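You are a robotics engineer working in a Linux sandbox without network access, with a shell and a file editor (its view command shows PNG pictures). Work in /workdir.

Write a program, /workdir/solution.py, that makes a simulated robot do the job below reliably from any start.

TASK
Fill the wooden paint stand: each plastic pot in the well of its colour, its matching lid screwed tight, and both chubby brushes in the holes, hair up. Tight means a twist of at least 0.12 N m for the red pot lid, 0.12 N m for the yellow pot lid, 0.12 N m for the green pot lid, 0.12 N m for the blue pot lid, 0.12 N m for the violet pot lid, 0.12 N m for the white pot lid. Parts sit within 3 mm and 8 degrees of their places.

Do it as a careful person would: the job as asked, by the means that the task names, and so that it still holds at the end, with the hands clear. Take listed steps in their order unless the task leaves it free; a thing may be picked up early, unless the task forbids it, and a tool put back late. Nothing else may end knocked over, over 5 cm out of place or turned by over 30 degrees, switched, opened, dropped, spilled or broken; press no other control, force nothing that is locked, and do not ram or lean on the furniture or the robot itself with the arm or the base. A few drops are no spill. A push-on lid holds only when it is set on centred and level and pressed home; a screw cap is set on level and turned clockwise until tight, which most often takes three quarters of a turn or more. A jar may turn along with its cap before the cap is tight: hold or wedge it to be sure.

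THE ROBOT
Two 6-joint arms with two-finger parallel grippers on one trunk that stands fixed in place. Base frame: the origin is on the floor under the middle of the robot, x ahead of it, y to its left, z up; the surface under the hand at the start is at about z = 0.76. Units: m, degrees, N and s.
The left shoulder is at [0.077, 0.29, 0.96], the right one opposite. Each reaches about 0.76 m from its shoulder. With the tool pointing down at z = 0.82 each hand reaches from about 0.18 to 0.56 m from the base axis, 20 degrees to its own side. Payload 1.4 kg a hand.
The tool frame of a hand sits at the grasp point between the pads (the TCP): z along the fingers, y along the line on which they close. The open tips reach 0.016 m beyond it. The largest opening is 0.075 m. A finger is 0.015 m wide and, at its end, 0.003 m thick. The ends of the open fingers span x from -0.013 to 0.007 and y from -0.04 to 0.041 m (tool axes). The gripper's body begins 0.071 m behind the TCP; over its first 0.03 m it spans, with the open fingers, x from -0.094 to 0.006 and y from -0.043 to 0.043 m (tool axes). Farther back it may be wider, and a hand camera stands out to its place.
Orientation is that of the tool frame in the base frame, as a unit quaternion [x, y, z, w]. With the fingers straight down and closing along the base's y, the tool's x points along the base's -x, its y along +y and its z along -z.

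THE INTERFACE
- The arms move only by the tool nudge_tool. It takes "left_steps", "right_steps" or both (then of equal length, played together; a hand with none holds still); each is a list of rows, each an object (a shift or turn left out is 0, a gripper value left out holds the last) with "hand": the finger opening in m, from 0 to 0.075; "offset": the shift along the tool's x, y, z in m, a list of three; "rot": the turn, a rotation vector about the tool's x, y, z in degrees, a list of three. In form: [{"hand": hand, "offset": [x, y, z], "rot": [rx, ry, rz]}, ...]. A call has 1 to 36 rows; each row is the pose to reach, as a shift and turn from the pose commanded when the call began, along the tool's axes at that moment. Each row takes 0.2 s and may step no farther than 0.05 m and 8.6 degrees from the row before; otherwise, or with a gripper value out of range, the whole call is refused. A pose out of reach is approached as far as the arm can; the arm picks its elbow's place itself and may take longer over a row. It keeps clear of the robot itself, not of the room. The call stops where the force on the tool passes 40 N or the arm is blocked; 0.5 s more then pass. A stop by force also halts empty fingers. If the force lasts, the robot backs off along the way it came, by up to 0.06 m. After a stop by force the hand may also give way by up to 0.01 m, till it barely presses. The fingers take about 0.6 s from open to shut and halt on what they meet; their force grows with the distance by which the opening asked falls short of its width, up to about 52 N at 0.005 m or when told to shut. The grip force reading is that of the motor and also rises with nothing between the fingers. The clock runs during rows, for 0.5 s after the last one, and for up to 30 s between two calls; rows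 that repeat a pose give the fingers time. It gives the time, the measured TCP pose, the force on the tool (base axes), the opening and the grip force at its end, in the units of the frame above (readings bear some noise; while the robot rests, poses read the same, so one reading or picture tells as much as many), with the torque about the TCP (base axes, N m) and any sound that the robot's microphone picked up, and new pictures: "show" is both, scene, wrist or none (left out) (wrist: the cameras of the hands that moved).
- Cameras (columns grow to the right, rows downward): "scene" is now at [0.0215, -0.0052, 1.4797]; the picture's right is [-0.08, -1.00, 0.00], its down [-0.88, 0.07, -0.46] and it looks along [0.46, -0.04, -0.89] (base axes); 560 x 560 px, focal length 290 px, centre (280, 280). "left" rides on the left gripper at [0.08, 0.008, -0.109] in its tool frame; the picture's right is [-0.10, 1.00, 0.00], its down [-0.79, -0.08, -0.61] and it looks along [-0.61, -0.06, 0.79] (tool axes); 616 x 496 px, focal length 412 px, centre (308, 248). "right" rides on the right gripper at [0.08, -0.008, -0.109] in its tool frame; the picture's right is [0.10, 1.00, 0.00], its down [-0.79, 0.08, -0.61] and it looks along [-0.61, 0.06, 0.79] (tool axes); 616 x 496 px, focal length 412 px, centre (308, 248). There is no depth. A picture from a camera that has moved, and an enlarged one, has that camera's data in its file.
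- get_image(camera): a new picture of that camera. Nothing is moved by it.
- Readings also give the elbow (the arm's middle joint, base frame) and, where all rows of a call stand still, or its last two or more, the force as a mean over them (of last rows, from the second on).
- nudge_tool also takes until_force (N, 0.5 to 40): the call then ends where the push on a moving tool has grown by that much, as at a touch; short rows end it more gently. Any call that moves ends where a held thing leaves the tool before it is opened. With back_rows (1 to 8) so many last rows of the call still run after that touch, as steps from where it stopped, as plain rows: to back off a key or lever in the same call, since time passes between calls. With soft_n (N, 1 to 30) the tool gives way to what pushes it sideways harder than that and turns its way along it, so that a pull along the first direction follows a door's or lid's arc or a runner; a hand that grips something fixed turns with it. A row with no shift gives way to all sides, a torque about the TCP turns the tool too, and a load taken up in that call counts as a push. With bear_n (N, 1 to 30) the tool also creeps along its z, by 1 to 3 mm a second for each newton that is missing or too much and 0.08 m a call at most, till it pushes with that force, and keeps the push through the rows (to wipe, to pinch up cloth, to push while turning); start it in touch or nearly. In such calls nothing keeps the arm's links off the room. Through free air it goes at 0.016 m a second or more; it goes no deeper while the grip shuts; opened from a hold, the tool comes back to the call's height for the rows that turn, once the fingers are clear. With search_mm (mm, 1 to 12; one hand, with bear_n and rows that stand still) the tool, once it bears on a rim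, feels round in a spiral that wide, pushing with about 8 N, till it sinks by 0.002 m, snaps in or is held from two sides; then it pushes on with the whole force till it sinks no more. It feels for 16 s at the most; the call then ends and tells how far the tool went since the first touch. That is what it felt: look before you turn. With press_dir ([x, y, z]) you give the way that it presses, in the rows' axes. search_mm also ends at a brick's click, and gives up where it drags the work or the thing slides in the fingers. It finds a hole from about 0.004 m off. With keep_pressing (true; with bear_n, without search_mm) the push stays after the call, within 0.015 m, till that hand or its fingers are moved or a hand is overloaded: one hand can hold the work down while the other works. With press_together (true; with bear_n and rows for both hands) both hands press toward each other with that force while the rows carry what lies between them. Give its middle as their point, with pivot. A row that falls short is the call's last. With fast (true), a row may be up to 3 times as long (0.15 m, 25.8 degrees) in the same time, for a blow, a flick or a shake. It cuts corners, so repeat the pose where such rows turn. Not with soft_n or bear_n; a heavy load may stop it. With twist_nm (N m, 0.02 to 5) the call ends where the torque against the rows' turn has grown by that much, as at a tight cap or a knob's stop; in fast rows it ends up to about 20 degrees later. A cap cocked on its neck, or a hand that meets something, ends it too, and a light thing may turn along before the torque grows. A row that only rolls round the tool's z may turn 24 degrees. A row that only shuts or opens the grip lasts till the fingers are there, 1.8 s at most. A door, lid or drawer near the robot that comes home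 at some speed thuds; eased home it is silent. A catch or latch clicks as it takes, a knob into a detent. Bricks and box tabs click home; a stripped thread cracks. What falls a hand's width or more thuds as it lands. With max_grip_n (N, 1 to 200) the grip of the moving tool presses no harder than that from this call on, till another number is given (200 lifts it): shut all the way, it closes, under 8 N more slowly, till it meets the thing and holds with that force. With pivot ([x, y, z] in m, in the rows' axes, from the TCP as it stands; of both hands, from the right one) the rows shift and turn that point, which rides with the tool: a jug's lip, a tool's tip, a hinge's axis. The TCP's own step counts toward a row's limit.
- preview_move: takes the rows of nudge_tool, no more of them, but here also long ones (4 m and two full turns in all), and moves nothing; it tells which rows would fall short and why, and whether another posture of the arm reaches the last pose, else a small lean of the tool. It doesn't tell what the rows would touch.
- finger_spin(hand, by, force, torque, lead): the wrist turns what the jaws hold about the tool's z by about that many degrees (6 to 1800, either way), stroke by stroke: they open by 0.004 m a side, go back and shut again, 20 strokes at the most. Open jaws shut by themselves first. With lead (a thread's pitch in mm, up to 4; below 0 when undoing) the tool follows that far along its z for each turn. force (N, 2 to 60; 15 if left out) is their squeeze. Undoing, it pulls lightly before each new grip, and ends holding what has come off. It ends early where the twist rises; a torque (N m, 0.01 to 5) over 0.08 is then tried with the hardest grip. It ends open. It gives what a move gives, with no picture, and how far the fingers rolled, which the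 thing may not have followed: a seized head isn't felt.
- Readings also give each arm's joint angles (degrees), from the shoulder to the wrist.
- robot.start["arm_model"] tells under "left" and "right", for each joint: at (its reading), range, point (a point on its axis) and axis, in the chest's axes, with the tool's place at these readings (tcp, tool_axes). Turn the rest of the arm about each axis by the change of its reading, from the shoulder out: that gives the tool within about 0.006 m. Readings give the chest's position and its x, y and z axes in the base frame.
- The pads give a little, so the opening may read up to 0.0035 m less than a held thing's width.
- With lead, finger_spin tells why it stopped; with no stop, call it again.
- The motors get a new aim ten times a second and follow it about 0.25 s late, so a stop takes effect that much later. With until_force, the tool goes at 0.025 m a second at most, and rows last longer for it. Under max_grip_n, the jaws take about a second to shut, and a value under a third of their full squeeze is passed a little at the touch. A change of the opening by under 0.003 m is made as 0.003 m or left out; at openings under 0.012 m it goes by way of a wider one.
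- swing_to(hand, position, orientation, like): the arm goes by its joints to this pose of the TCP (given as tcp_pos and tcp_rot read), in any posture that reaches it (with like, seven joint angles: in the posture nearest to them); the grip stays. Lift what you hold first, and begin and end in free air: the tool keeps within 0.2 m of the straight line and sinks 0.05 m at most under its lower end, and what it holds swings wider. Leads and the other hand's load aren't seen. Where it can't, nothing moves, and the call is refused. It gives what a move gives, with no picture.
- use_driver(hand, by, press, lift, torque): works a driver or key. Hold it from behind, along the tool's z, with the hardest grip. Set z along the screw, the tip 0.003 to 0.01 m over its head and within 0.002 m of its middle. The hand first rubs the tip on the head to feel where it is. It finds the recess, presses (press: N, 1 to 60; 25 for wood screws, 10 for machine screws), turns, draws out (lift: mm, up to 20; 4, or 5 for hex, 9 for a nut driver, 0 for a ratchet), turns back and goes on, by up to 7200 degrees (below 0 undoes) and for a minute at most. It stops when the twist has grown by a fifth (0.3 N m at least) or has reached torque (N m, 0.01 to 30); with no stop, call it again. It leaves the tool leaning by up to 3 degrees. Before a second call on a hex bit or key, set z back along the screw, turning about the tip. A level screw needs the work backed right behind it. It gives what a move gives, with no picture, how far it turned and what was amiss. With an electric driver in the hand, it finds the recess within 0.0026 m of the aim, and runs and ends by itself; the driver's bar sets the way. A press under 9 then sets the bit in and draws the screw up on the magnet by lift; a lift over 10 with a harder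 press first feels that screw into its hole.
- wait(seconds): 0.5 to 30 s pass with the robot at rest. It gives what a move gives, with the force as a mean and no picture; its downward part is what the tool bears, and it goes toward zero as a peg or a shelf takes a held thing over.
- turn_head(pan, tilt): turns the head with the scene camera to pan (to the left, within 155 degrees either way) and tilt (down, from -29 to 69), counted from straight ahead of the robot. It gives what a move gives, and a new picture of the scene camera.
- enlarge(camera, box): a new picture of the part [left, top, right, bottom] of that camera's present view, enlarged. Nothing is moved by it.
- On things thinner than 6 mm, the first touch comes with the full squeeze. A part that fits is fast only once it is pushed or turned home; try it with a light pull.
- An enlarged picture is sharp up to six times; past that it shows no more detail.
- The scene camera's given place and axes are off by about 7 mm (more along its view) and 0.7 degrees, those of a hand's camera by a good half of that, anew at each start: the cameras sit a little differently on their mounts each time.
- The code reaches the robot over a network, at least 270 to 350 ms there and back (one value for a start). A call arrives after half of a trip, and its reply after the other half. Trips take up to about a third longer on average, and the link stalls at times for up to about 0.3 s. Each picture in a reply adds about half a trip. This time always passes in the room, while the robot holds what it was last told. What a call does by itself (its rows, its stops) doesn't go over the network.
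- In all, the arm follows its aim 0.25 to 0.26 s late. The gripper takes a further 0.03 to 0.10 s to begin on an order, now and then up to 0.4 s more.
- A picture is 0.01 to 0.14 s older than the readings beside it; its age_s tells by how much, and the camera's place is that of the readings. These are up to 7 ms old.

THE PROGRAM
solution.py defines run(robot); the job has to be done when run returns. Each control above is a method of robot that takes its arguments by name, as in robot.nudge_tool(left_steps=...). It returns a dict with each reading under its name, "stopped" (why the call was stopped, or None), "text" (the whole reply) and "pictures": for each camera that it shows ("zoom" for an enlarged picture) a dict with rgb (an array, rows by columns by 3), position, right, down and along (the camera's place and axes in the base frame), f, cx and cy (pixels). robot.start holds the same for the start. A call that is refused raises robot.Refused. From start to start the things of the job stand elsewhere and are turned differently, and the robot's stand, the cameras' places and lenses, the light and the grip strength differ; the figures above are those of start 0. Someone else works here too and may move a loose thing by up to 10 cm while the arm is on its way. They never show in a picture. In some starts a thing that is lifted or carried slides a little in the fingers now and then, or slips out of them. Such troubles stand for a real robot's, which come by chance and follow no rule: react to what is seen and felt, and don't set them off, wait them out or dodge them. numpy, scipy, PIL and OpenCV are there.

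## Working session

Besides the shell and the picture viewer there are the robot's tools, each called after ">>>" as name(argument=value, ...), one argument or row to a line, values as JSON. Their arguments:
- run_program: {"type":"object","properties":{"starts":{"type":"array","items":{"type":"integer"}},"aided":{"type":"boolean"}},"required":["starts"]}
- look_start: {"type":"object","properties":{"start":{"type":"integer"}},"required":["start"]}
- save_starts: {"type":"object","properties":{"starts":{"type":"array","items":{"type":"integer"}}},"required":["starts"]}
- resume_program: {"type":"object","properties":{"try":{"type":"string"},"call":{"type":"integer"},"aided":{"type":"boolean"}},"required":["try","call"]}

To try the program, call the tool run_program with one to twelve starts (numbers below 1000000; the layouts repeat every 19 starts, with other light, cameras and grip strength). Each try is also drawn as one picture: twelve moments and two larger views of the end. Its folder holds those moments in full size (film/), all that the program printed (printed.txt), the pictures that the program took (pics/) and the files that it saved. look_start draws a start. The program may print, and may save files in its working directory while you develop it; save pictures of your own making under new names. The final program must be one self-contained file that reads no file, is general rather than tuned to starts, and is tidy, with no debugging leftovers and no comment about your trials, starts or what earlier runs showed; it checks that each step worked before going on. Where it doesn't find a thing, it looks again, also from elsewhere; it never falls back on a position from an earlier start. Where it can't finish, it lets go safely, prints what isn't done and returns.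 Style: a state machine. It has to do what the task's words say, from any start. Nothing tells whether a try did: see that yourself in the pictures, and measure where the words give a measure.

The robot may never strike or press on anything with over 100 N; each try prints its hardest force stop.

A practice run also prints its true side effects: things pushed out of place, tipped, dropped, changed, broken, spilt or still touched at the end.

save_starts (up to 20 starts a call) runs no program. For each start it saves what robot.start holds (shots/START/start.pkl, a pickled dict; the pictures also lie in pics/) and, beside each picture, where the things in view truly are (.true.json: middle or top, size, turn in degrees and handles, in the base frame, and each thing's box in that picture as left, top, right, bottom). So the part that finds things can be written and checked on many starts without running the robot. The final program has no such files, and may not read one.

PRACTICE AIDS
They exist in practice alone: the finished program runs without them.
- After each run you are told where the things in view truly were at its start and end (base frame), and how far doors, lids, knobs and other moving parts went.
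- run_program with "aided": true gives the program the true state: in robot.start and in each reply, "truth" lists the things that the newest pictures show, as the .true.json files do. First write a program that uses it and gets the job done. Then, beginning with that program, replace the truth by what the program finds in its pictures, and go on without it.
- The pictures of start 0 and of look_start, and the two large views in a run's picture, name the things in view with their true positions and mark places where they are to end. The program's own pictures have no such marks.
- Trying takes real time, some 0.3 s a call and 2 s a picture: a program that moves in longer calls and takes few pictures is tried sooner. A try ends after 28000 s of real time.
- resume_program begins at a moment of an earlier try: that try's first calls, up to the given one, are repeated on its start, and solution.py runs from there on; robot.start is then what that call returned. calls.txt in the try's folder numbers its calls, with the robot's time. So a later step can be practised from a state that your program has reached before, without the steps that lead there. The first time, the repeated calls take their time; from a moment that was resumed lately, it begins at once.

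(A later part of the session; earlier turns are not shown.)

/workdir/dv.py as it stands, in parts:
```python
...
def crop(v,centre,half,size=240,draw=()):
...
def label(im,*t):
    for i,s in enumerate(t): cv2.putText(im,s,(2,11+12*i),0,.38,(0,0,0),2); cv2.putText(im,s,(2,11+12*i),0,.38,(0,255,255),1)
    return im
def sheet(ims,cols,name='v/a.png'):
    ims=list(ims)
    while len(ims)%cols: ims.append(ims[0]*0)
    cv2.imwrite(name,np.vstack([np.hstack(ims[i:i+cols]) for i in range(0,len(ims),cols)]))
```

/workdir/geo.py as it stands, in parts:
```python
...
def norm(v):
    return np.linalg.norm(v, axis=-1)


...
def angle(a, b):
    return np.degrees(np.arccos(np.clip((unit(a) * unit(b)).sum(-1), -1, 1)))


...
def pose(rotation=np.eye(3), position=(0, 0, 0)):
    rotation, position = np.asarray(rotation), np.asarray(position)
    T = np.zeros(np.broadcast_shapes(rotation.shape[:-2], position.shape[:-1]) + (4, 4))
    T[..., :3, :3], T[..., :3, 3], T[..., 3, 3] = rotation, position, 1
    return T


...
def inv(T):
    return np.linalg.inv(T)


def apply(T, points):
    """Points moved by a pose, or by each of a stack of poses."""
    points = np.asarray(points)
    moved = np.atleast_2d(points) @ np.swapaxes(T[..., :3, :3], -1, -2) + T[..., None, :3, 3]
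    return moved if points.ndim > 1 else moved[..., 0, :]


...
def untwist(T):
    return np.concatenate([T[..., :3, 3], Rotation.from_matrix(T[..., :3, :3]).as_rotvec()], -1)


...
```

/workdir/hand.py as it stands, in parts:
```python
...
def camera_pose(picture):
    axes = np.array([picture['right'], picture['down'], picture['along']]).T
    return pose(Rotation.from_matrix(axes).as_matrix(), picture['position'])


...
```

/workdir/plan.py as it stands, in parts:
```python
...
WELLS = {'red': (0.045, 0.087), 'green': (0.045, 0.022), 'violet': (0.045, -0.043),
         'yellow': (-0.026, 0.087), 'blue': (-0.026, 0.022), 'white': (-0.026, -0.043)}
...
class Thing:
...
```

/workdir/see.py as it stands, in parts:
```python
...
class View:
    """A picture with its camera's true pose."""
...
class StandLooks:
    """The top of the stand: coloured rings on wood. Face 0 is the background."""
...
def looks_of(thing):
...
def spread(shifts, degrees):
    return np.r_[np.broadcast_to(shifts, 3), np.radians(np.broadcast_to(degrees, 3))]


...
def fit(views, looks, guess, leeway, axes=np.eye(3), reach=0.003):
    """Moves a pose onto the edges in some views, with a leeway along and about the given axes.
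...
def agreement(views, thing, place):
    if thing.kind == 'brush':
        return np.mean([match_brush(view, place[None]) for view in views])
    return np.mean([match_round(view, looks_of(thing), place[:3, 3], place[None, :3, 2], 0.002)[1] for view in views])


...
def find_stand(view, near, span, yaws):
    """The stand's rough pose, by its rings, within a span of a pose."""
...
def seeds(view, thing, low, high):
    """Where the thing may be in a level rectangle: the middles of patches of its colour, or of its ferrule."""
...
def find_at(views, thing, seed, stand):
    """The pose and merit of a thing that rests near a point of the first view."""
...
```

```bash
cd /workdir; ls runs | tail -20; ls runs/017_start4 runs/017_start4/pics | head -30; cat dv.py sheet.py; cat t7.py; cat shots/4/pics/000_scene.true.json | head -c 2500; ls old
```

```text
006_start0
007_start0
008_start0
009_start0
010_start0
011_start0
012_start0
012_start5
013_start3
014_start0
014_start6
015_start0
015_start6
016_start0
016_start6
017_start10
017_start15
017_start16
017_start4
017_start5
runs/017_start4:
calls.txt
data.pkl
film
film.png
pics
printed.txt
solution.py

runs/017_start4/pics:
000_left.json
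000_left.png
000_right.json
000_right.png
000_scene.json
000_scene.png
005_scene.json
005_scene.png
006_zoom.json
006_zoom.png
007_zoom.json
007_zoom.png
008_zoom.json
008_zoom.png
009_zoom.json
009_zoom.png
014_left.json
014_left.png
017_left.json
017_left.png
from see import *
import pickle,glob,time,sys
np.set_printoptions(precision=2,suppress=True,linewidth=170)
def crop(v,centre,half,size=240,draw=()):
    c=v.pixels(np.array(centre)); h=half*v.focal/apply(inv(v.camera),np.array(centre))[2]; k=size/(2*h)
    M=np.array([[k,0,size/2-k*c[0]],[0,k,size/2-k*c[1]]])
    im=cv2.warpAffine((v.rgb[...,::-1]*255).astype(np.uint8),M,(size,size),flags=cv2.INTER_CUBIC)
    for looks,P,col in draw:
        pts=v.pixels(apply(P,looks.contour(apply(inv(P),v.eye))[0]))@M[:,:2].T+M[:,2]
        for p in pts.round().astype(int):
            if 0<=p[0]<size and 0<=p[1]<size: im[p[1],p[0]]=col
    return im
def label(im,*t):
    for i,s in enumerate(t): cv2.putText(im,s,(2,11+12*i),0,.38,(0,0,0),2); cv2.putText(im,s,(2,11+12*i),0,.38,(0,255,255),1)
    return im
def sheet(ims,cols,name='v/a.png'):
    ims=list(ims)
    while len(ims)%cols: ims.append(ims[0]*0)
    cv2.imwrite(name,np.vstack([np.hstack(ims[i:i+cols]) for i in range(0,len(ims),cols)]))
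import sys,cv2,numpy as np,glob,os
# usage: sheet.py run cols scale crop(l,t,r,b or -) name...
run=glob.glob(f'runs/{sys.argv[1]}_*')[0]; cols=int(sys.argv[2]); sc=float(sys.argv[3]); crop=sys.argv[4]
ims=[]
for n in sys.argv[5:]:
    for f in sorted(glob.glob(f'{run}/pics/{n}*.png')) or sorted(glob.glob(f'{run}/{n}*.png')):
        im=cv2.imread(f)
        if crop!='-': l,t,r,b=map(int,crop.split(',')); im=im[t:b,l:r]
        im=cv2.resize(im,None,fx=sc,fy=sc,interpolation=cv2.INTER_AREA if sc<1 else cv2.INTER_CUBIC); cv2.putText(im,os.path.basename(f)[:-4],(3,14),0,.45,(0,255,255),1); ims.append(im)
h=max(i.shape[0] for i in ims); w=max(i.shape[1] for i in ims)
ims=[np.pad(i,((0,h-i.shape[0]),(0,w-i.shape[1]),(0,0))) for i in ims]
while len(ims)%cols: ims.append(ims[0]*0)
cv2.imwrite('v/a.png',np.vstack([np.hstack(ims[i:i+cols]) for i in range(0,len(ims),cols)]))
from dv import *
ims=[]; E={'pot':[],'lid':[],'brush':[]}
for f in sys.argv[1:]:
  D=pickle.load(open(f'{f}/data.pkl','rb')); R=[]
  for pair in zip(D['hand'],D['side']):
    n=pair[0][0]
    t=D['truth'][n]; c=np.array(t['centre']); th=Thing('brush' if 'chubby' in n else 'lid' if 'lid' in n else 'pot',n.split()[0],None)
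    vs=[View(p,cam,[apply(tool,q) for q in hand_parts(op)[:5]]) for n,side,tool,cam,op,p in pair]
    h=.09 if th.kind=='brush' else .05
    P,m=max([find_at(vs,th,s,D['S']) for s in seeds(vs[0],th,c-h,c+h)],key=lambda e:e[1],default=(None,0))
    if P is None: print(n,'none'); continue
    R.append((th,vs,P,m,c,t))
  for kind in E:
    med=np.median([P[:3,3]-c for th,vs,P,m,c,t in R if th.kind==kind],0)*(kind!='brush')
    for th,vs,P,m,c,t in R:
      if th.kind!=kind: continue
      e=np.r_[(P[:3,3]-c-med)*1e3,angle(P[:3,2],Z)-t['tilt'],m]; E[kind].append(e)
      if norm(e[:3])>(6 if kind=='brush' else 3) or abs(e[3])>4 or m<.6: print(f[-2:],th,e,t['tilt'])
for k in E: print(k,np.sqrt(np.mean(np.square(E[k]),0)),np.mean(E[k],0),np.min(E[k],0)[-1])
{"time_s": 0.0, "things": [{"name": "red paint pot", "centre": [0.355, 0.428, 0.778], "size": [0.036, 0.036, 0.038], "yaw": 88.0, "tilt": 90, "foot_top_z": [0.753, 0.803], "box": [164, 265, 178, 279]}, {"name": "yellow paint pot", "centre": [0.447, 0.48, 0.787], "size": [0.036, 0.036, 0.038], "yaw": -113.0, "tilt": 0, "foot_top_z": [0.768, 0.806], "box": [157, 241, 168, 254]}, {"name": "green paint pot", "centre": [0.488, 0.306, 0.787], "size": [0.036, 0.036, 0.038], "yaw": 171.0, "tilt": 0, "foot_top_z": [0.768, 0.806], "box": [208, 235, 218, 249]}, {"name": "blue paint pot", "centre": [0.554, 0.311, 0.787], "size": [0.036, 0.036, 0.038], "yaw": -4.0, "tilt": 0, "foot_top_z": [0.768, 0.806], "box": [214, 222, 221, 234]}, {"name": "violet paint pot", "centre": [0.509, 0.484, 0.787], "size": [0.036, 0.036, 0.038], "yaw": 169.0, "tilt": 0, "foot_top_z": [0.768, 0.806], "box": [162, 227, 174, 240]}, {"name": "white paint pot", "centre": [0.393, 0.332, 0.787], "size": [0.036, 0.036, 0.038], "yaw": -170.0, "tilt": 0, "foot_top_z":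 [0.768, 0.806], "box": [194, 257, 207, 271]}, {"name": "chubby paintbrush", "centre": [0.462, 0.261, 0.784], "size": [0.012, 0.012, 0.156], "yaw": -97.0, "tilt": 90, "foot_top_z": [0.777, 0.791], "box": [216, 232, 232, 269]}, {"name": "chubby paintbrush", "centre": [0.485, -0.138, 0.784], "size": [0.012, 0.012, 0.156], "yaw": -93.0, "tilt": 90, "foot_top_z": [0.777, 0.791], "box": [333, 235, 339, 273]}, {"name": "red pot lid", "centre": [0.394, -0.219, 0.774], "size": [0.037, 0.037, 0.012], "yaw": -176.0, "tilt": 0, "foot_top_z": [0.768, 0.78], "box": [354, 274, 366, 285]}, {"name": "yellow pot lid", "centre": [0.572, -0.391, 0.77], "size": [0.037, 0.037, 0.012], "yaw": 62.0, "tilt": 14, "foot_top_z": [0.76, 0.781], "box": [399, 236, 410, 245]}, {"name": "green pot lid", "centre": [0.385, -0.386, 0.771], "size": [0.037, 0.037, 0.012], "yaw": 81.0, "tilt": 16, "foot_top_z": [0.758, 0.784], "box": [404, 281, 416, 292]}, {"name": "blue pot lid", "centre": [0.46, -0.324, 0.774], "size": [0.037, 0.037, 0.012], "yaw": -169.0, "tilt": 0, "foot_top_z": [0.768, 0.78], "box": [383, 260, 395, 270]}, {"name": "violet pot lid", "centre": [0.476, -0.182, 0.774], "size": [0.037, 0.037, 0.012], "yaw": -93.0, "tilt": 0, "foot_top_z": [0.768, 0.78], "box": [342, 253, 354, 263]}, {"name": "white pot lid", "centre": [0.579, -0.269, 0.771], "size": [0.037, 0.037, 0.012], "yaw": 169.0, "tilt": 16, "foot_top_z": [0.759, 0.783], "box": [365, 232, 376, 241]},geo_v1.py
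kin.py
lib.py
vis.py
```

View /workdir/start0/pics/000_scene.png

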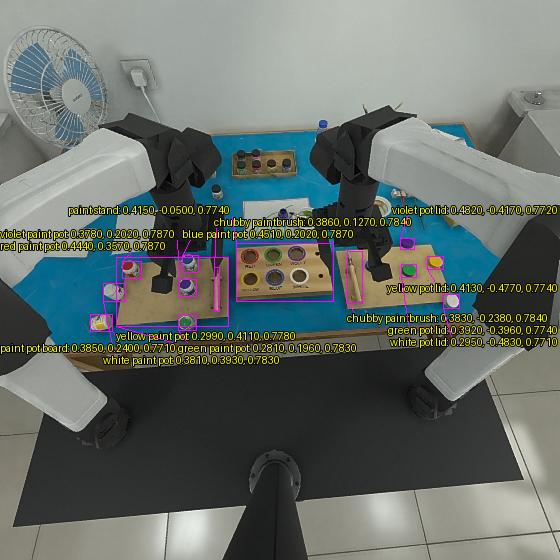

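```bash
cd /workdir; python3 sheet.py 017_start4 2 1 - 005_scene 007_zoom 008_zoom 009_zoom 2>&1 | tail -3; python3 - <<'E'
import cv2,numpy as np
ims=[cv2.imread(f'runs/017_start4/pics/{n}.png') for n in ('005_scene','007_zoom','008_zoom','009_zoom')]
print([i.shape for i in ims])
ims=[cv2.resize(i,(700,700),interpolation=cv2.INTER_AREA) for i in ims]
cv2.imwrite('v/a.png',np.vstack([np.hstack(ims[:2]),np.hstack(ims[2:])]))
E
```

```text
    run=glob.glob(f'runs/{sys.argv[1]}_*')[0]; cols=int(sys.argv[2]); sc=float(sys.argv[3]); crop=sys.argv[4]
        ~~~~~~~~~~~~~~~~~~~~~~~~~~~~~~~~~~^^^
IndexError: list index out of range
[(560, 560, 3), (560, 560, 3), (560, 560, 3), (560, 560, 3)]
```

View /workdir/v/a.png

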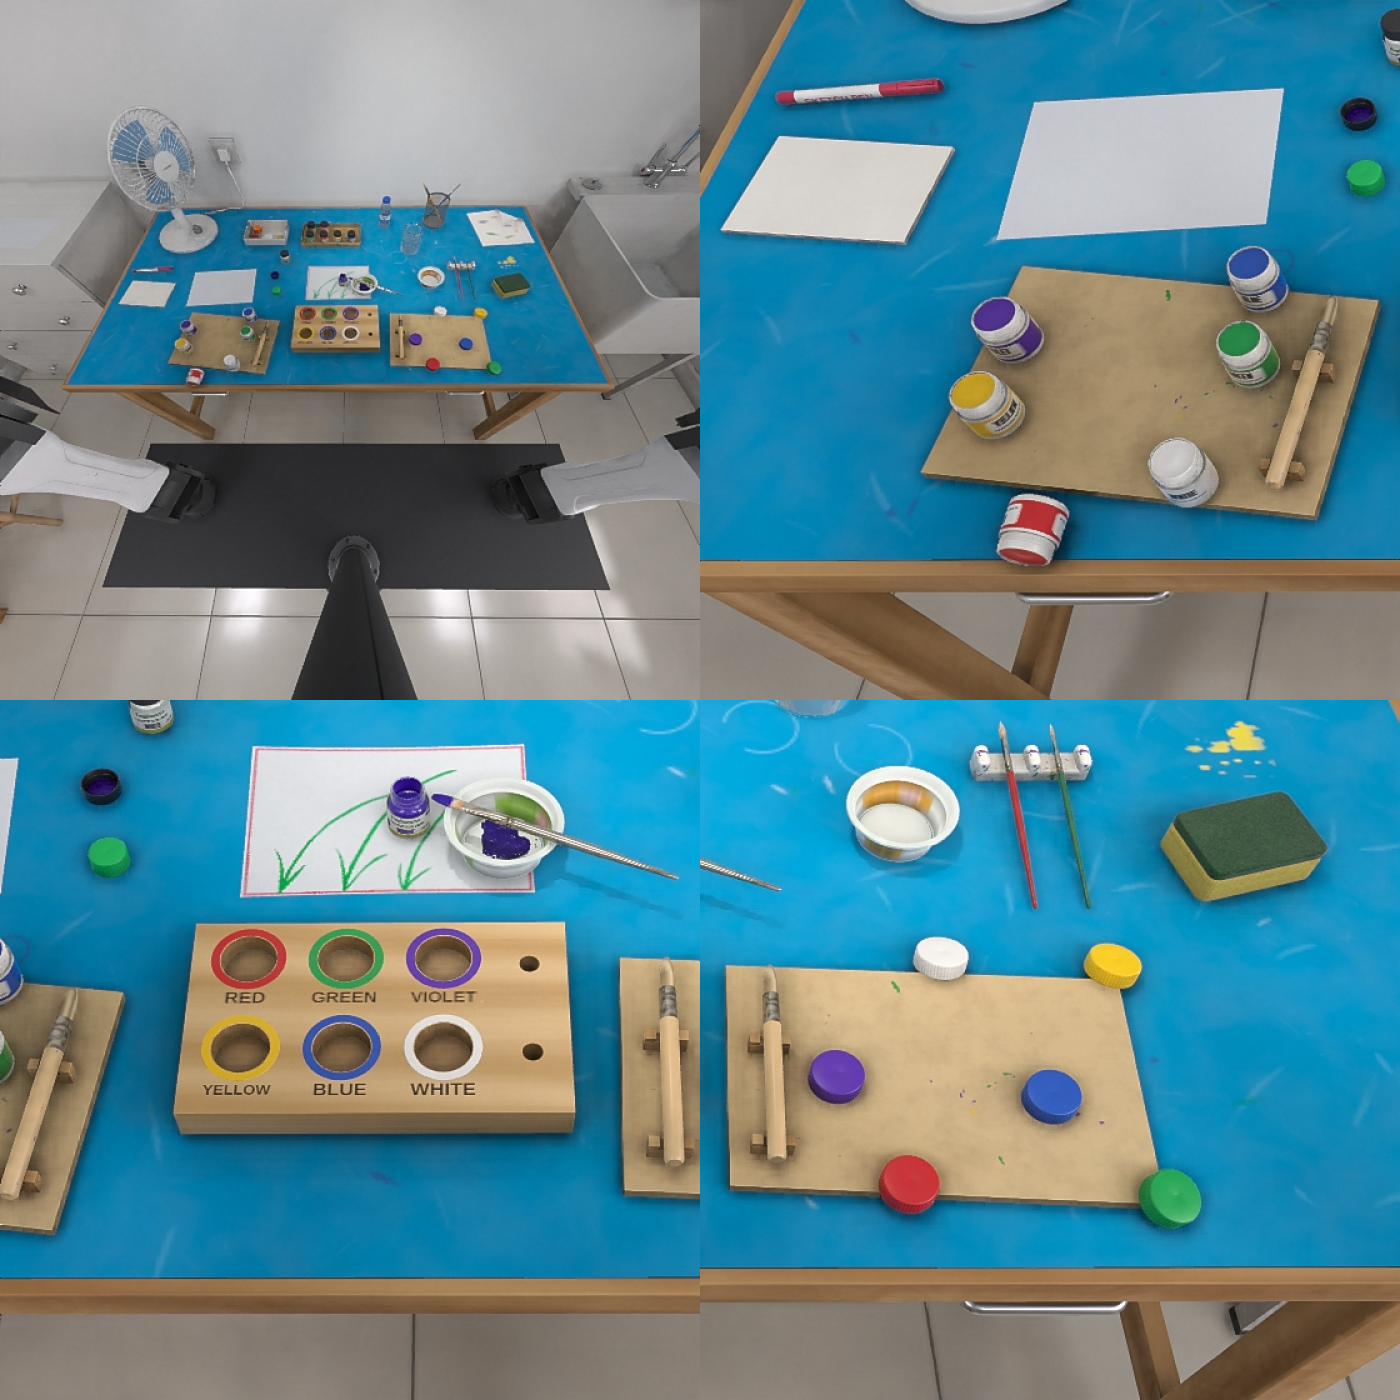

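```bash
cd /workdir; for r in 009_start0 011_start0 013_start3; do echo "=== $r"; awk '/^def run|^def orient|^def glide|^def descend/{f=1} f' runs/$r/solution.py | tail -60 | cut -c1-260; done; grep -v -E '^\s*$' runs/013_start3/calls.txt | tail -3 | cut -c1-300
```

```text
=== 009_start0
    def settle(s,T,n=4,tol=.4,quiet=False):
        for i in range(n):
            e=s.err(T)
            if not quiet: print('  settle',i,e)
            if norm(e[:3])<tol: return
            s.aim=s.read; s.move(T)
        if not quiet: print('  settle end',s.err(T))
    def grip(s,w,**kw):
        r=s.note('grip',s.robot.nudge_tool(**{s.side+'_steps':[{'hand':w},{'hand':w}]},**kw)); print('  grip',w,r[s.side+'_grip_width'],r[s.side+'_gripper_force']); return r
    def look(s,tag='look'): return s.note(tag,s.robot.get_image(camera=s.side))
    def cal(s,S):
        v=View(s.look('cal')['pictures'][s.side]); C=s.T@s.model.mount()
        f=fit_stand(v,stand_from_blobs(v,inv(C)@S))
        if f is None or f[1]<100: print('cal fail'); return
        s.model.learn(s.read,S@inv(f[0]))
    def calibrate(s,S):
        c=S[:3,3]; az=np.degrees(np.arctan2(c[1]-.3*s.sign,c[0]-.06))
        for yaw,lean,ld,h in [(0,0,0,.16),(70,15,az+60,.13),(0,25,az,.1),(-70,15,az-60,.13),(0,15,az+90,.08),(20,15,az-90,.08)]:
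            R=orient(az+yaw,lean,ld); look=R@unit(np.array([-.3,0,.95])); cam=c+[0,.02,0]-look*(h+.11)/-look[2]
            T=pose(R,cam-R@[.08,0,-.109])
            while s.model.margin(T)<4: T[:2,3]+=.01*unit(s.model.root[:2,3]-T[:2,3])
            s.move(T,hold=1); s.cal(S)
        print(s.side,'errors',s.model.errors[:3]*1e3,np.degrees(s.model.errors[3:16]),s.model.errors[16:19]*1e3)
def tr(*names):
    for n in names: t=TR[n]; print('   truth',n,t['centre'],'yaw',t['yaw'],'tilt',t['tilt'],{a:b for a,b in t.items() if a not in ('name','centre','size','yaw','tilt','foot_top_z','box')})
def save(): pickle.dump(LOG,open('log.pkl','wb'))
def setup(robot):
    for t in robot.start['truth']: TR[t['name']]=t
    A={s:Arm(robot,s) for s in ('left','right')}
    for a in A.values(): a.park=pose(DOWN,[.25,.5*a.sign,.98]); a.swing(a.park)
    A['left'].note('head',robot.turn_head(pan=0,tilt=60))
    S=shift([*TR['paint stand']['centre'][:2],.788])
    for a in A.values(): a.calibrate(S); a.move(a.park,step=.045)
    return A['left'],A['right'],S
def resume(robot):
    for t in robot.start.get('truth',[]): TR[t['name']]=t
    if 'left_tcp_pos' not in robot.start: robot.start=robot.wait(seconds=.5)
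    A={s:Arm(robot,s) for s in ('left','right')}
    for s,e in {'left':([-0.36,-3.34,-2.03],[0.67,-0.25,-0.37,-0.18,-0.69,-0.24,0.22,-2.18,1.36,0.02,0.04,0.47,0.44],[3.43,-4.14,6.83]),'right':([16.22,-1.67,2.48],[-1.08,-1.32,0.52,0.25,1.1,0.25,2.93,2.03,-0.28,-0.03,0.09,0.48,0.24],[3.94,-0.76,4.75])}.items(
        A[s].model.errors=np.r_[np.array(e[0])/1e3,np.radians(e[1]),np.array(e[2])/1e3,0,0,0]; A[s].park=pose(DOWN,[.25,.5*A[s].sign,.98])
    return A['left'],A['right'],shift([.415,-.05,.788])
def run(robot):
  try:
    L,R,S=resume(robot)
    well=apply(S,[*WELLS['blue'],0])
    W=pose(orient(40+70),well+[0,0,-.015+.038+.019])
    R.aim=R.model.read(shift([0,0,-.05])@W@pose(turn(Z*np.radians(140))))
    def st(k):
        R.note('z',robot.enlarge(camera='right',box=[250,150,350,250])); a,b=TR['blue paint pot'],TR['blue pot lid']
        print(k,R.err(W),R.F,R.M,R.last['right_grip_width'],'pot',a['centre'],a['yaw'],a['tilt'],'lid',b['centre'],b['yaw'],b['tilt'],'rel',(a['yaw']-b['yaw'])%360)
    for depth in (.03,.05,.07,.09):
        print('depth',depth)
        R.move(shift([0,0,-.008])@W@pose(turn(Z*np.radians(140))))
        R.grip(.05); st('open')
        B=shift([0,0,-.008])@W
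        R.path([B@pose(turn(Z*np.radians(a))) for a in range(133,-1,-7)]); R.settle(B,n=2,quiet=True); R.grip(0); st('shut')
        B=shift([0,0,-depth])@W; R.move(B,step=.01); st('press')
        for k in range(7):
            R.path([B@pose(turn(Z*np.radians(20*k+a))) for a in(7,14,20)]); st(k)
  finally: save()
=== 011_start0
        return np.r_[(s.T[:3,3]-T[:3,3])*1e3,np.degrees(untwist(s.T@inv(T))[3:])]
    def settle(s,T,n=4,tol=.4,quiet=False):
        for i in range(n):
            e=s.err(T)
            if not quiet: print('  settle',i,e)
            if norm(e[:3])<tol: return
            s.aim=s.read; s.move(T)
        if not quiet: print('  settle end',s.err(T))
    def grip(s,w,**kw):
        r=s.note('grip',s.robot.nudge_tool(**{s.side+'_steps':[{'hand':w},{'hand':w}]},**kw)); print('  grip',w,r[s.side+'_grip_width'],r[s.side+'_gripper_force']); return r
    def look(s,tag='look'): return s.note(tag,s.robot.get_image(camera=s.side))
    def cal(s,S):
        v=View(s.look('cal')['pictures'][s.side]); C=s.T@s.model.mount()
        f=fit_stand(v,stand_from_blobs(v,inv(C)@S))
        if f is None or f[1]<100: print('cal fail'); return
        s.model.learn(s.read,S@inv(f[0]))
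    def calibrate(s,S):
        c=S[:3,3]; az=np.degrees(np.arctan2(c[1]-.3*s.sign,c[0]-.06))
        for yaw,lean,ld,h in [(0,0,0,.16),(70,15,az+60,.13),(0,25,az,.1),(-70,15,az-60,.13),(0,15,az+90,.08),(20,15,az-90,.08)]:
            R=orient(az+yaw,lean,ld); look=R@unit(np.array([-.3,0,.95])); cam=c+[0,.02,0]-look*(h+.11)/-look[2]
            T=pose(R,cam-R@[.08,0,-.109])
            while s.model.margin(T)<4: T[:2,3]+=.01*unit(s.model.root[:2,3]-T[:2,3])
            s.move(T,hold=1); s.cal(S)
        print(s.side,'errors',s.model.errors[:3]*1e3,np.degrees(s.model.errors[3:16]),s.model.errors[16:19]*1e3)
def tr(*names):
    for n in names: t=TR[n]; print('   truth',n,t['centre'],'yaw',t['yaw'],'tilt',t['tilt'],{a:b for a,b in t.items() if a not in ('name','centre','size','yaw','tilt','foot_top_z','box')})
def save(): pickle.dump(LOG,open('log.pkl','wb'))
def setup(robot):
    for t in robot.start['truth']: TR[t['name']]=t
    A={s:Arm(robot,s) for s in ('left','right')}
    for a in A.values(): a.park=pose(DOWN,[.25,.5*a.sign,.98]); a.swing(a.park)
    A['left'].note('head',robot.turn_head(pan=0,tilt=60))
    S=shift([*TR['paint stand']['centre'][:2],.788])
    for a in A.values(): a.calibrate(S); a.move(a.park,step=.045)
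    return A['left'],A['right'],S
def resume(robot):
    for t in robot.start.get('truth',[]): TR[t['name']]=t
    if 'left_tcp_pos' not in robot.start: robot.start=robot.wait(seconds=.5)
    A={s:Arm(robot,s) for s in ('left','right')}
    for s,e in {'left':([-0.36,-3.34,-2.03],[0.67,-0.25,-0.37,-0.18,-0.69,-0.24,0.22,-2.18,1.36,0.02,0.04,0.47,0.44],[3.43,-4.14,6.83]),'right':([16.22,-1.67,2.48],[-1.08,-1.32,0.52,0.25,1.1,0.25,2.93,2.03,-0.28,-0.03,0.09,0.48,0.24],[3.94,-0.76,4.75])}.items(
        A[s].model.errors=np.r_[np.array(e[0])/1e3,np.radians(e[1]),np.array(e[2])/1e3,0,0,0]; A[s].park=pose(DOWN,[.25,.5*A[s].sign,.98])
    return A['left'],A['right'],shift([.415,-.05,.788])
def face(sg,roll,p): return pose(np.array([Z,np.cross(sg*Y,Z),sg*Y]).T@turn(Z*np.radians(roll)),p)
def run(robot):
  try:
    L,R,S=resume(robot)
    R.move(shift([0,0,.1])@R.T)
    p=np.array([.42,0,.97])
    W=face(1,150,p-Y*.0225); R.move(W,step=.02); R.settle(W,n=3,quiet=True); print(R.err(W))
    V=face(-1,180,p+Y*.0225); L.move(shift([0,.08,0])@V); L.settle(shift([0,.08,0])@V,n=2,quiet=True); L.look(); R.look(); L.note('s',robot.get_image(camera='scene'))
    tr('blue paint pot','blue pot lid'); 
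    L.move(V,step=.01); L.settle(V,n=3,quiet=True); print(L.err(V)); L.grip(0); L.look(); R.look()
    def st(k):
        r=R.note('w',robot.wait(seconds=.5)); L.last=r
        print(k,'roll R %.1f L %.1f'%(r['right_joint angles'][-1],r['left_joint angles'][-1]),'MzR %.2f MzL %.2f'%(R.M@R.read[:3,2],L.M@L.read[:3,2]),R.F,L.F,R.err(W)[:3],L.err(V)[:3],r['right_grip_width'],r['left_grip_width'])
    st('start')
    for k in range(0,40):
        R.path([W@pose(turn(Z*np.radians(3*k+a))) for a in(1.5,3)]); st(3*k+3)
    L.look(); R.look()
  finally: save()
=== 013_start3
        for i in range(n):
            e=s.err(T)
            if not quiet: print('  settle',i,e)
            if norm(e[:3])<tol: return
            s.aim=s.read; s.move(T)
        if not quiet: print('  settle end',s.err(T))
    def grip(s,w,**kw):
        r=s.note('grip',s.robot.nudge_tool(**{s.side+'_steps':[{'hand':w},{'hand':w}]},**kw)); print('  grip',w,r[s.side+'_grip_width'],r[s.side+'_gripper_force']); return r
    def look(s,tag='look'): return s.note(tag,s.robot.get_image(camera=s.side))
    def cal(s,S):
        v=View(s.look('cal')['pictures'][s.side]); C=s.T@s.model.mount()
        f=fit_stand(v,stand_from_blobs(v,inv(C)@S))
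        if f is None or f[1]<100: print('cal fail'); return
        s.model.learn(s.read,S@inv(f[0]))
    def calibrate(s,S):
        c=S[:3,3]; az=np.degrees(np.arctan2(c[1]-.3*s.sign,c[0]-.06))
        for yaw,lean,ld,h in [(0,0,0,.16),(70,15,az+60,.13),(0,25,az,.1),(-70,15,az-60,.13),(0,15,az+90,.08),(20,15,az-90,.08)]:
            R=orient(az+yaw,lean,ld); look=R@unit(np.array([-.3,0,.95])); cam=c+[0,.02,0]-look*(h+.11)/-look[2]
            T=pose(R,cam-R@[.08,0,-.109])
            while s.model.margin(T)<4: T[:2,3]+=.01*unit(s.model.root[:2,3]-T[:2,3])
            s.move(T,hold=1); s.cal(S)
        print(s.side,'errors',s.model.errors[:3]*1e3,np.degrees(s.model.errors[3:16]),s.model.errors[16:19]*1e3)
def tr(*names):
    for n in names: t=TR[n]; print('   truth',n,t['centre'],'yaw',t['yaw'],'tilt',t['tilt'],{a:b for a,b in t.items() if a not in ('name','centre','size','yaw','tilt','foot_top_z','box')})
def save(): pickle.dump(LOG,open('log.pkl','wb'))
def setup(robot):
    for t in robot.start['truth']: TR[t['name']]=t
    A={s:Arm(robot,s) for s in ('left','right')}
    for a in A.values(): a.park=pose(DOWN,[.25,.5*a.sign,.98]); a.swing(a.park)
    A['left'].note('head',robot.turn_head(pan=0,tilt=60))
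    S=shift([*TR['paint stand']['centre'][:2],.788])
    for a in A.values(): a.calibrate(S); a.move(a.park,step=.045)
    return A['left'],A['right'],S
def resume(robot):
    for t in robot.start.get('truth',[]): TR[t['name']]=t
    if 'left_tcp_pos' not in robot.start: robot.start=robot.wait(seconds=.5)
    A={s:Arm(robot,s) for s in ('left','right')}
    for s,e in {'left':([-0.36,-3.34,-2.03],[0.67,-0.25,-0.37,-0.18,-0.69,-0.24,0.22,-2.18,1.36,0.02,0.04,0.47,0.44],[3.43,-4.14,6.83]),'right':([16.22,-1.67,2.48],[-1.08,-1.32,0.52,0.25,1.1,0.25,2.93,2.03,-0.28,-0.03,0.09,0.48,0.24],[3.94,-0.76,4.75])}.items(
        A[s].model.errors=np.r_[np.array(e[0])/1e3,np.radians(e[1]),np.array(e[2])/1e3,0,0,0]; A[s].park=pose(DOWN,[.25,.5*A[s].sign,.98])
    return A['left'],A['right'],shift([.415,-.05,.788])
def run(robot):
    side,sg='right',-1
    m=ArmModel([.06,.3*sg,.96],np.eye(4))
    def go(cmd,Ts):
        x=untwist(inv(cmd)@np.array(Ts))
        return tcp(robot.nudge_tool(right_steps=[{'offset':a[:3].tolist(),'rot':np.degrees(a[3:]).tolist()} for a in x]),side)
    for T0 in (pose(orient(110),[.3,-.1,.85]),pose(orient(20,35,20),[.6,-.1,.85])):
      for mode in ('slow','fast','same-dir j1','direct .6','same-dir slow'):
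        r=robot.swing_to(hand=side,position=T0[:3,3].tolist(),orientation=Rotation.from_matrix(T0[:3,:3]).as_quat().tolist())
        cmd=T0; T=T0; errs=[]
        for k in range(7):
            up=shift([0,0,.015])@T
            if 'same' in mode: up=m.root@links(m.joints(up)+np.radians([1,0,0,0,1,1]))[2]
            if mode=='slow' or mode=='same-dir slow': Ts=[up,up,*between(up,T,np.arange(1,7)/6)]
            elif mode=='direct .6': Ts=[T]
            else: Ts=[up,up,up,*between(up,T,[.5,1])]
            now=go(cmd,Ts); cmd=T
            e=now[:3,3]-T0[:3,3]; errs.append(e*1e3)
            T=shift(-e*(1 if k==0 else .7))@T
        print(mode,' | '.join('%.1f %.1f %.1f'%tuple(e) for e in errs))
78 143.2 s nudge_tool
79 145.7 s nudge_tool
80 148.2 s nudge_tool
```

```bash
cd /workdir; cat > t12.py <<'E'
from dv import *
ims=[]
for f in sys.argv[1:]:
    D=pickle.load(open(f'{f}/data.pkl','rb')); sc=D['scene']; C=camera_pose(sc[0]); S=D['S']
    v=View(sc[3],C); g=find_stand(v,S,.05,range(-9,10,3))
    P,sup,n=fit([v],StandLooks(),g,spread(.02,[.7,.7,5])); P,sup,n=fit([v],StandLooks(),P,spread(.02,[.7,.7,5]))
    print(f,'stand',(P[:3,3]-S[:3,3])*1e3,np.degrees(untwist(P)[3:]),sup,n)
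    fix=S@inv(P); views=[View(p,fix@C) for p in sc[2:]]
    t0=time.time(); cands=[]
    for v,y in zip(views,(.36,0,-.36)):
        lo,hi=apply(S,[-.22,y-.2,0]),apply(S,[.16,y+.2,0])
        for colour,kinds in [*((c,('pot','lid','jar')) for c in WELLS),('chubby',('brush',))]:
            for s in seeds(v,Thing(kinds[0],colour,None),lo,hi):
                for k in kinds:
                    th=Thing(k,colour,None); th.pose,m=find_at([v],th,s,S)
                    if m>.4: cands.append((m,th))
    print('time %.1f'%(time.time()-t0))
    for m,th in sorted(cands,key=lambda e:(e[1].colour,-e[0])):
        n,t=min(D['truth'].items(),key=lambda e:norm(np.array(e[1]['centre'])-th.pose[:3,3]))
        e=(th.pose[:3,3]-t['centre'])*1e3; ok=norm(e)<15 and n.startswith(th.colour) and (th.kind=='brush' or n.endswith(th.kind))
        if not ok or m<.7 or norm(e)>6 or abs(angle(th.pose[:3,2],Z)-t['tilt'])>8:
            print('  ','OK ' if ok else 'bad',th,'%.2f'%m,n if norm(e)<25 else (th.pose[:3,3]-S[:3,3])*1e3,e if ok else '','%.0f/%d'%(angle(th.pose[:3,2],Z),t['tilt']))
    for n,t in D['truth'].items():
        if ('chubby' in n or n.endswith('paint pot') or n.endswith('pot lid')) and not any(n.startswith(th.colour) and norm(th.pose[:3,3]-t['centre'])<.015 for m,th in cands): print('   MISSING',n)
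E
python3 t12.py runs/017_start4 runs/017_start5
```

```text
runs/017_start4 stand [ -0.16  -8.58 -10.37] [-0.6   0.28 -0.12] 1.0 288.0
time 21.1
   bad blue jar 0.62 blue pot lid  17/0
   bad blue jar 0.55 blue paint pot  6/0
   bad blue pot 0.52 blue pot lid  35/0
   bad blue lid 0.51 [ 60.92 279.01 -13.73]  30/0
   OK  chubby brush 0.87 chubby paintbrush-1 [-1.48 -0.83 -6.27] 93/90
   OK  chubby brush 0.82 chubby paintbrush1 [-0.85  2.99 -6.78] 93/90
   bad chubby brush 0.46 [ -2.78 248.5  -11.99]  91/0
   bad chubby brush 0.42 green paint pot  91/0
   bad chubby brush 0.41 [-78.69 225.7  -10.79]  91/90
   bad chubby brush 0.41 [-56.7   -2.02 -10.67]  90/90
   bad chubby brush 0.40 [-202.67 -340.12  -11.73]  90/0
   bad green lid 0.59 [152.18 194.41 -17.79]  13/0
   bad green jar 0.55 green pot lid  19/16
   bad green lid 0.55 [152.28 194.37 -17.57]  14/0
   bad green lid 0.51 [ -4.04 265.49 -13.58]  31/0
   bad green pot 0.47 [127.81  80.86  -5.28]  167/0
   bad green jar 0.45 green paint pot  84/0
   bad green pot 0.43 [139.23  38.18  -8.35]  97/0
   bad red jar 0.67 red pot lid  12/0
   bad red jar 0.59 red paint pot  98/90
   bad violet jar 0.64 violet pot lid  15/0
   bad violet lid 0.64 [161.48 -87.57 -15.42]  22/90
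   bad violet jar 0.57 violet paint pot  9/0
   bad violet jar 0.56 violet paint pot  9/0
   bad violet pot 0.50 [141.03 -92.66  -8.39]  85/90
   bad violet lid 0.49 [ 20.54 452.64 -13.98]  29/0
   bad violet pot 0.44 violet pot lid  30/0
   bad violet lid 0.43 [ 16.33 450.28 -12.96]  33/0
   bad violet jar 0.43 [133.81 -88.17  -3.74]  23/90
   bad white jar 0.83 white paint pot  168/0
   bad white lid 0.77 white paint pot  12/0
   bad white lid 0.63 [-220.59 -428.82  -12.47]  36/16
   bad white lid 0.58 violet paint pot  29/0
   bad white jar 0.58 green paint pot  11/0
   bad white lid 0.57 [ 180.82 -311.31  -14.19]  29/16
   bad white lid 0.57 blue paint pot  27/0
   bad white pot 0.56 [ 176.6  -307.58   -8.54]  83/16
   bad white pot 0.55 blue paint pot  166/0
   bad white jar 0.54 [ 177.53 -301.9    -5.66]  71/16
   bad white lid 0.53 green paint pot  41/0
   bad white pot 0.53 [-224.45 -420.61   -1.98]  90/16
   bad white jar 0.53 violet paint pot  162/0
   bad white jar 0.53 blue paint pot  158/0
   bad white jar 0.52 white pot lid  153/16
   bad white pot 0.51 violet paint pot  150/0
   bad white pot 0.49 [  36.9  -306.94    0.69]  169/16
   bad white jar 0.49 [-234.02 -422.14    0.13]  84/16
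   bad white jar 0.49 [-227.77 -355.12   -8.24]  83/16
   bad white lid 0.49 [-222.01 -286.44  -14.75]  25/0
   bad white jar 0.48 [-227.26   -4.83   -0.77]  92/90
   bad white lid 0.48 [-226.02 -364.35  -14.33]  26/16
   bad white pot 0.48 [-227.     -8.     -1.38]  92/90
   bad white pot 0.47 [-221.38  389.16   -1.16]  92/90
   bad white pot 0.47 [-230.62 -350.06    0.55]  78/16
   bad white jar 0.46 [-220.81  390.7    -0.75]  92/90
   bad white pot 0.46 green paint pot  16/0
   bad white lid 0.45 [-221.89  388.16  -15.12]  26/90
   bad white jar 0.44 [-225.59 -273.     -5.16]  102/0
   bad white lid 0.43 [-219.62   -7.08  -14.06]  28/90
   bad white jar 0.43 [-228.02 -167.68    0.37]  82/0
   bad white pot 0.43 [-226.89 -168.95   -4.3 ]  112/0
   bad white jar 0.43 [-227.09  187.09   -0.89]  87/0
   bad white pot 0.43 [-229.36 -283.72   -9.96]  90/0
   bad white lid 0.41 [-221.71  190.39  -14.65]  26/0
   bad white lid 0.40 [-222.58 -169.35  -13.48]  32/0
   OK  yellow pot 0.60 yellow paint pot [-0.11  0.24 -0.06] 0/0
   bad yellow lid 0.46 [-53.44 454.13 -14.38]  29/0
   bad yellow jar 0.45 yellow paint pot  13/0
   bad yellow jar 0.40 yellow pot lid  12/14
runs/017_start5 stand [-10.8    6.19  -4.2 ] [0.32 0.75 0.25] 1.0 288.0
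time 20.8
   OK  blue pot 0.70 blue paint pot [ 3.03  3.63 -7.98] 0/0
   bad blue jar 0.64 blue pot lid  16/0
   bad blue lid 0.54 blue paint pot  33/0
   bad blue pot 0.52 blue pot lid  32/0
   bad blue jar 0.48 blue paint pot  15/0
   OK  chubby brush 0.86 chubby paintbrush1 [-3.15  0.06 -6.06] 92/90
   OK  chubby brush 0.83 chubby paintbrush-1 [-5.65 -1.93 -5.07] 91/90
   OK  chubby brush 0.80 chubby paintbrush-1 [-5.01 -2.25 -5.86] 90/90
   bad chubby brush 0.49 [-73.12  69.05 -14.21]  90/90
   bad chubby brush 0.43 red paint pot  90/18
   bad chubby brush 0.43 [-201.17 -464.75   -6.62]  88/0
   bad chubby brush 0.43 [-48.05  -4.01 -11.38]  90/90
   bad chubby brush 0.43 [-112.06  389.32   -8.51]  90/18
   bad chubby brush 0.42 [-29.   229.65 -10.65]  90/90
   bad green lid 0.62 [150.5  202.81 -16.66]  19/0
   bad green jar 0.60 green pot lid  17/0
   bad green lid 0.54 [151.86 195.16 -16.28]  19/0
   bad green lid 0.53 green paint pot  34/0
   bad green jar 0.49 green paint pot  18/0
   bad green pot 0.49 [130.32 -34.64  -2.53]  148/90
   bad green pot 0.49 [127.65  50.22  -2.49]  147/90
   bad green pot 0.46 [126.76  84.73  -2.7 ]  145/90
   bad green jar 0.41 [125.67  85.32  -0.75]  148/90
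   bad green jar 0.40 [124.74 -32.71  -1.71]  162/90
   bad red jar 0.64 red pot lid  13/0
   bad red lid 0.52 red paint pot  39/18
   bad red jar 0.47 red paint pot  14/18
   bad red pot 0.41 red pot lid  33/0
   bad violet jar 0.65 violet pot lid  14/0
   bad violet lid 0.64 [161.93 -81.21 -12.  ]  38/90
   bad violet jar 0.52 violet paint pot  22/0
   bad violet lid 0.52 violet paint pot  34/0
   bad violet pot 0.50 [144.4  -95.37  -9.51]  88/90
   bad violet pot 0.48 violet pot lid  29/0
   bad white lid 0.76 white paint pot  16/20
   bad white jar 0.72 white pot lid  28/0
   bad white jar 0.72 white paint pot  20/20
   bad white pot 0.71 white pot lid  32/0
   bad white lid 0.63 [131.48 -84.13 -13.96]  36/90
   bad white jar 0.61 green paint pot  8/0
   bad white lid 0.61 violet paint pot  29/0
   bad white jar 0.60 violet paint pot  28/0
   bad white pot 0.60 [-225.98 -541.9    -8.86]  92/0
   bad white lid 0.60 [ 185.43 -301.24  -11.43]  44/0
   bad white pot 0.57 [ 184.16 -296.28   -6.91]  71/0
   bad white lid 0.57 green paint pot  18/0
   bad white pot 0.57 [165.42  83.52  -9.8 ]  90/90
   bad white jar 0.56 [ 182.99 -298.18   -7.38]  77/0
   bad white lid 0.55 [131.91  50.23 -14.63]  27/90
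   bad white lid 0.55 [ 157.61 -105.62  -12.1 ]  41/90
   bad white pot 0.53 violet paint pot  151/0
   bad white jar 0.53 [-224.92 -548.22   -9.31]  89/0
   bad white lid 0.52 [153.15  84.37 -13.92]  28/90
   bad white lid 0.51 [157.25  84.16 -17.77]  16/90
   bad white pot 0.50 [127.57  48.74  -2.56]  150/90
   bad white jar 0.50 [142.93  43.85  -7.07]  78/90
   bad white lid 0.49 blue paint pot  16/0
   bad white pot 0.49 [133.47 -63.99  -8.08]  100/90
   bad white jar 0.49 [135.44 -64.85  -9.32]  90/90
   bad white pot 0.49 [145.45  84.62  -2.86]  152/90
   bad white lid 0.49 [-224.15 -553.98  -18.05]  13/0
   bad white jar 0.49 [140.57 -95.39  -7.6 ]  83/90
   bad white jar 0.49 blue paint pot  26/0
   bad white pot 0.47 [140.83 -95.7   -9.52]  90/90
   bad white lid 0.46 [109.69 566.1  -14.21]  29/0
   bad white pot 0.46 [-230.33 -433.32   -1.91]  90/0
   bad white pot 0.46 green paint pot  88/0
   bad white jar 0.46 [136.46  87.78  -4.21]  18/90
   bad white jar 0.46 [157.94  84.54  -4.8 ]  13/90
   bad white jar 0.45 [117.21 562.05  -7.4 ]  81/0
   bad white jar 0.45 [-231.75 -436.9    -1.35]  90/0
   bad white pot 0.44 blue paint pot  12/0
   bad white pot 0.44 [106.26 569.6   -9.44]  92/0
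   bad white lid 0.41 [-225.9  -447.07  -15.63]  20/0
   OK  yellow pot 0.64 yellow paint pot [-1.1  -0.97  0.78] 20/20
   bad yellow jar 0.61 yellow pot lid  20/0
   bad yellow lid 0.50 yellow paint pot  33/20
   bad yellow jar 0.48 yellow paint pot  14/20
```

```bash
cd /workdir; cat > t13.py <<'E'
from dv import *
ims=[]
for f in sys.argv[1:]:
    D=pickle.load(open(f'{f}/data.pkl','rb')); sc=D['scene']; C=camera_pose(sc[0]); S=D['S']
    v=View(sc[3],C); P=find_stand(v,S,.05,range(-9,10,3))
    for _ in range(2): P,sup,n=fit([v],StandLooks(),P,spread(.02,[.7,.7,5]))
    fix=S@inv(P); views=[View(p,fix@C) for p in sc[2:]]
    for n,t in sorted(D['truth'].items(),key=lambda e:e[0][::-1]):
        kind='brush' if 'chubby' in n else 'pot' if n.endswith('paint pot') else 'lid' if n.endswith('pot lid') else None
        if not kind or (kind=='lid' and n[0] not in 'wy'): continue
        c=np.array(t['centre']); v=views[0 if c[1]>S[1,3] else 2]; th=Thing(kind,n.split()[0],None); h=.09 if kind=='brush' else .03
        P,m=max([find_at([v],th,s,S) for s in seeds(v,th,c-h,c+h)],key=lambda e:e[1],default=(None,0))
        im=crop(v,c,.1 if kind=='brush' else .04,220,[(looks_of(th),P,(255,0,255))] if m else [])
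        ims.append(label(im,str(th),'%.2f a%.2f'%(m,agreement([v],th,P) if m else 0)))
sheet(ims,5)
E
python3 t13.py runs/017_start4 runs/017_start5
```

```text
(no output)
```

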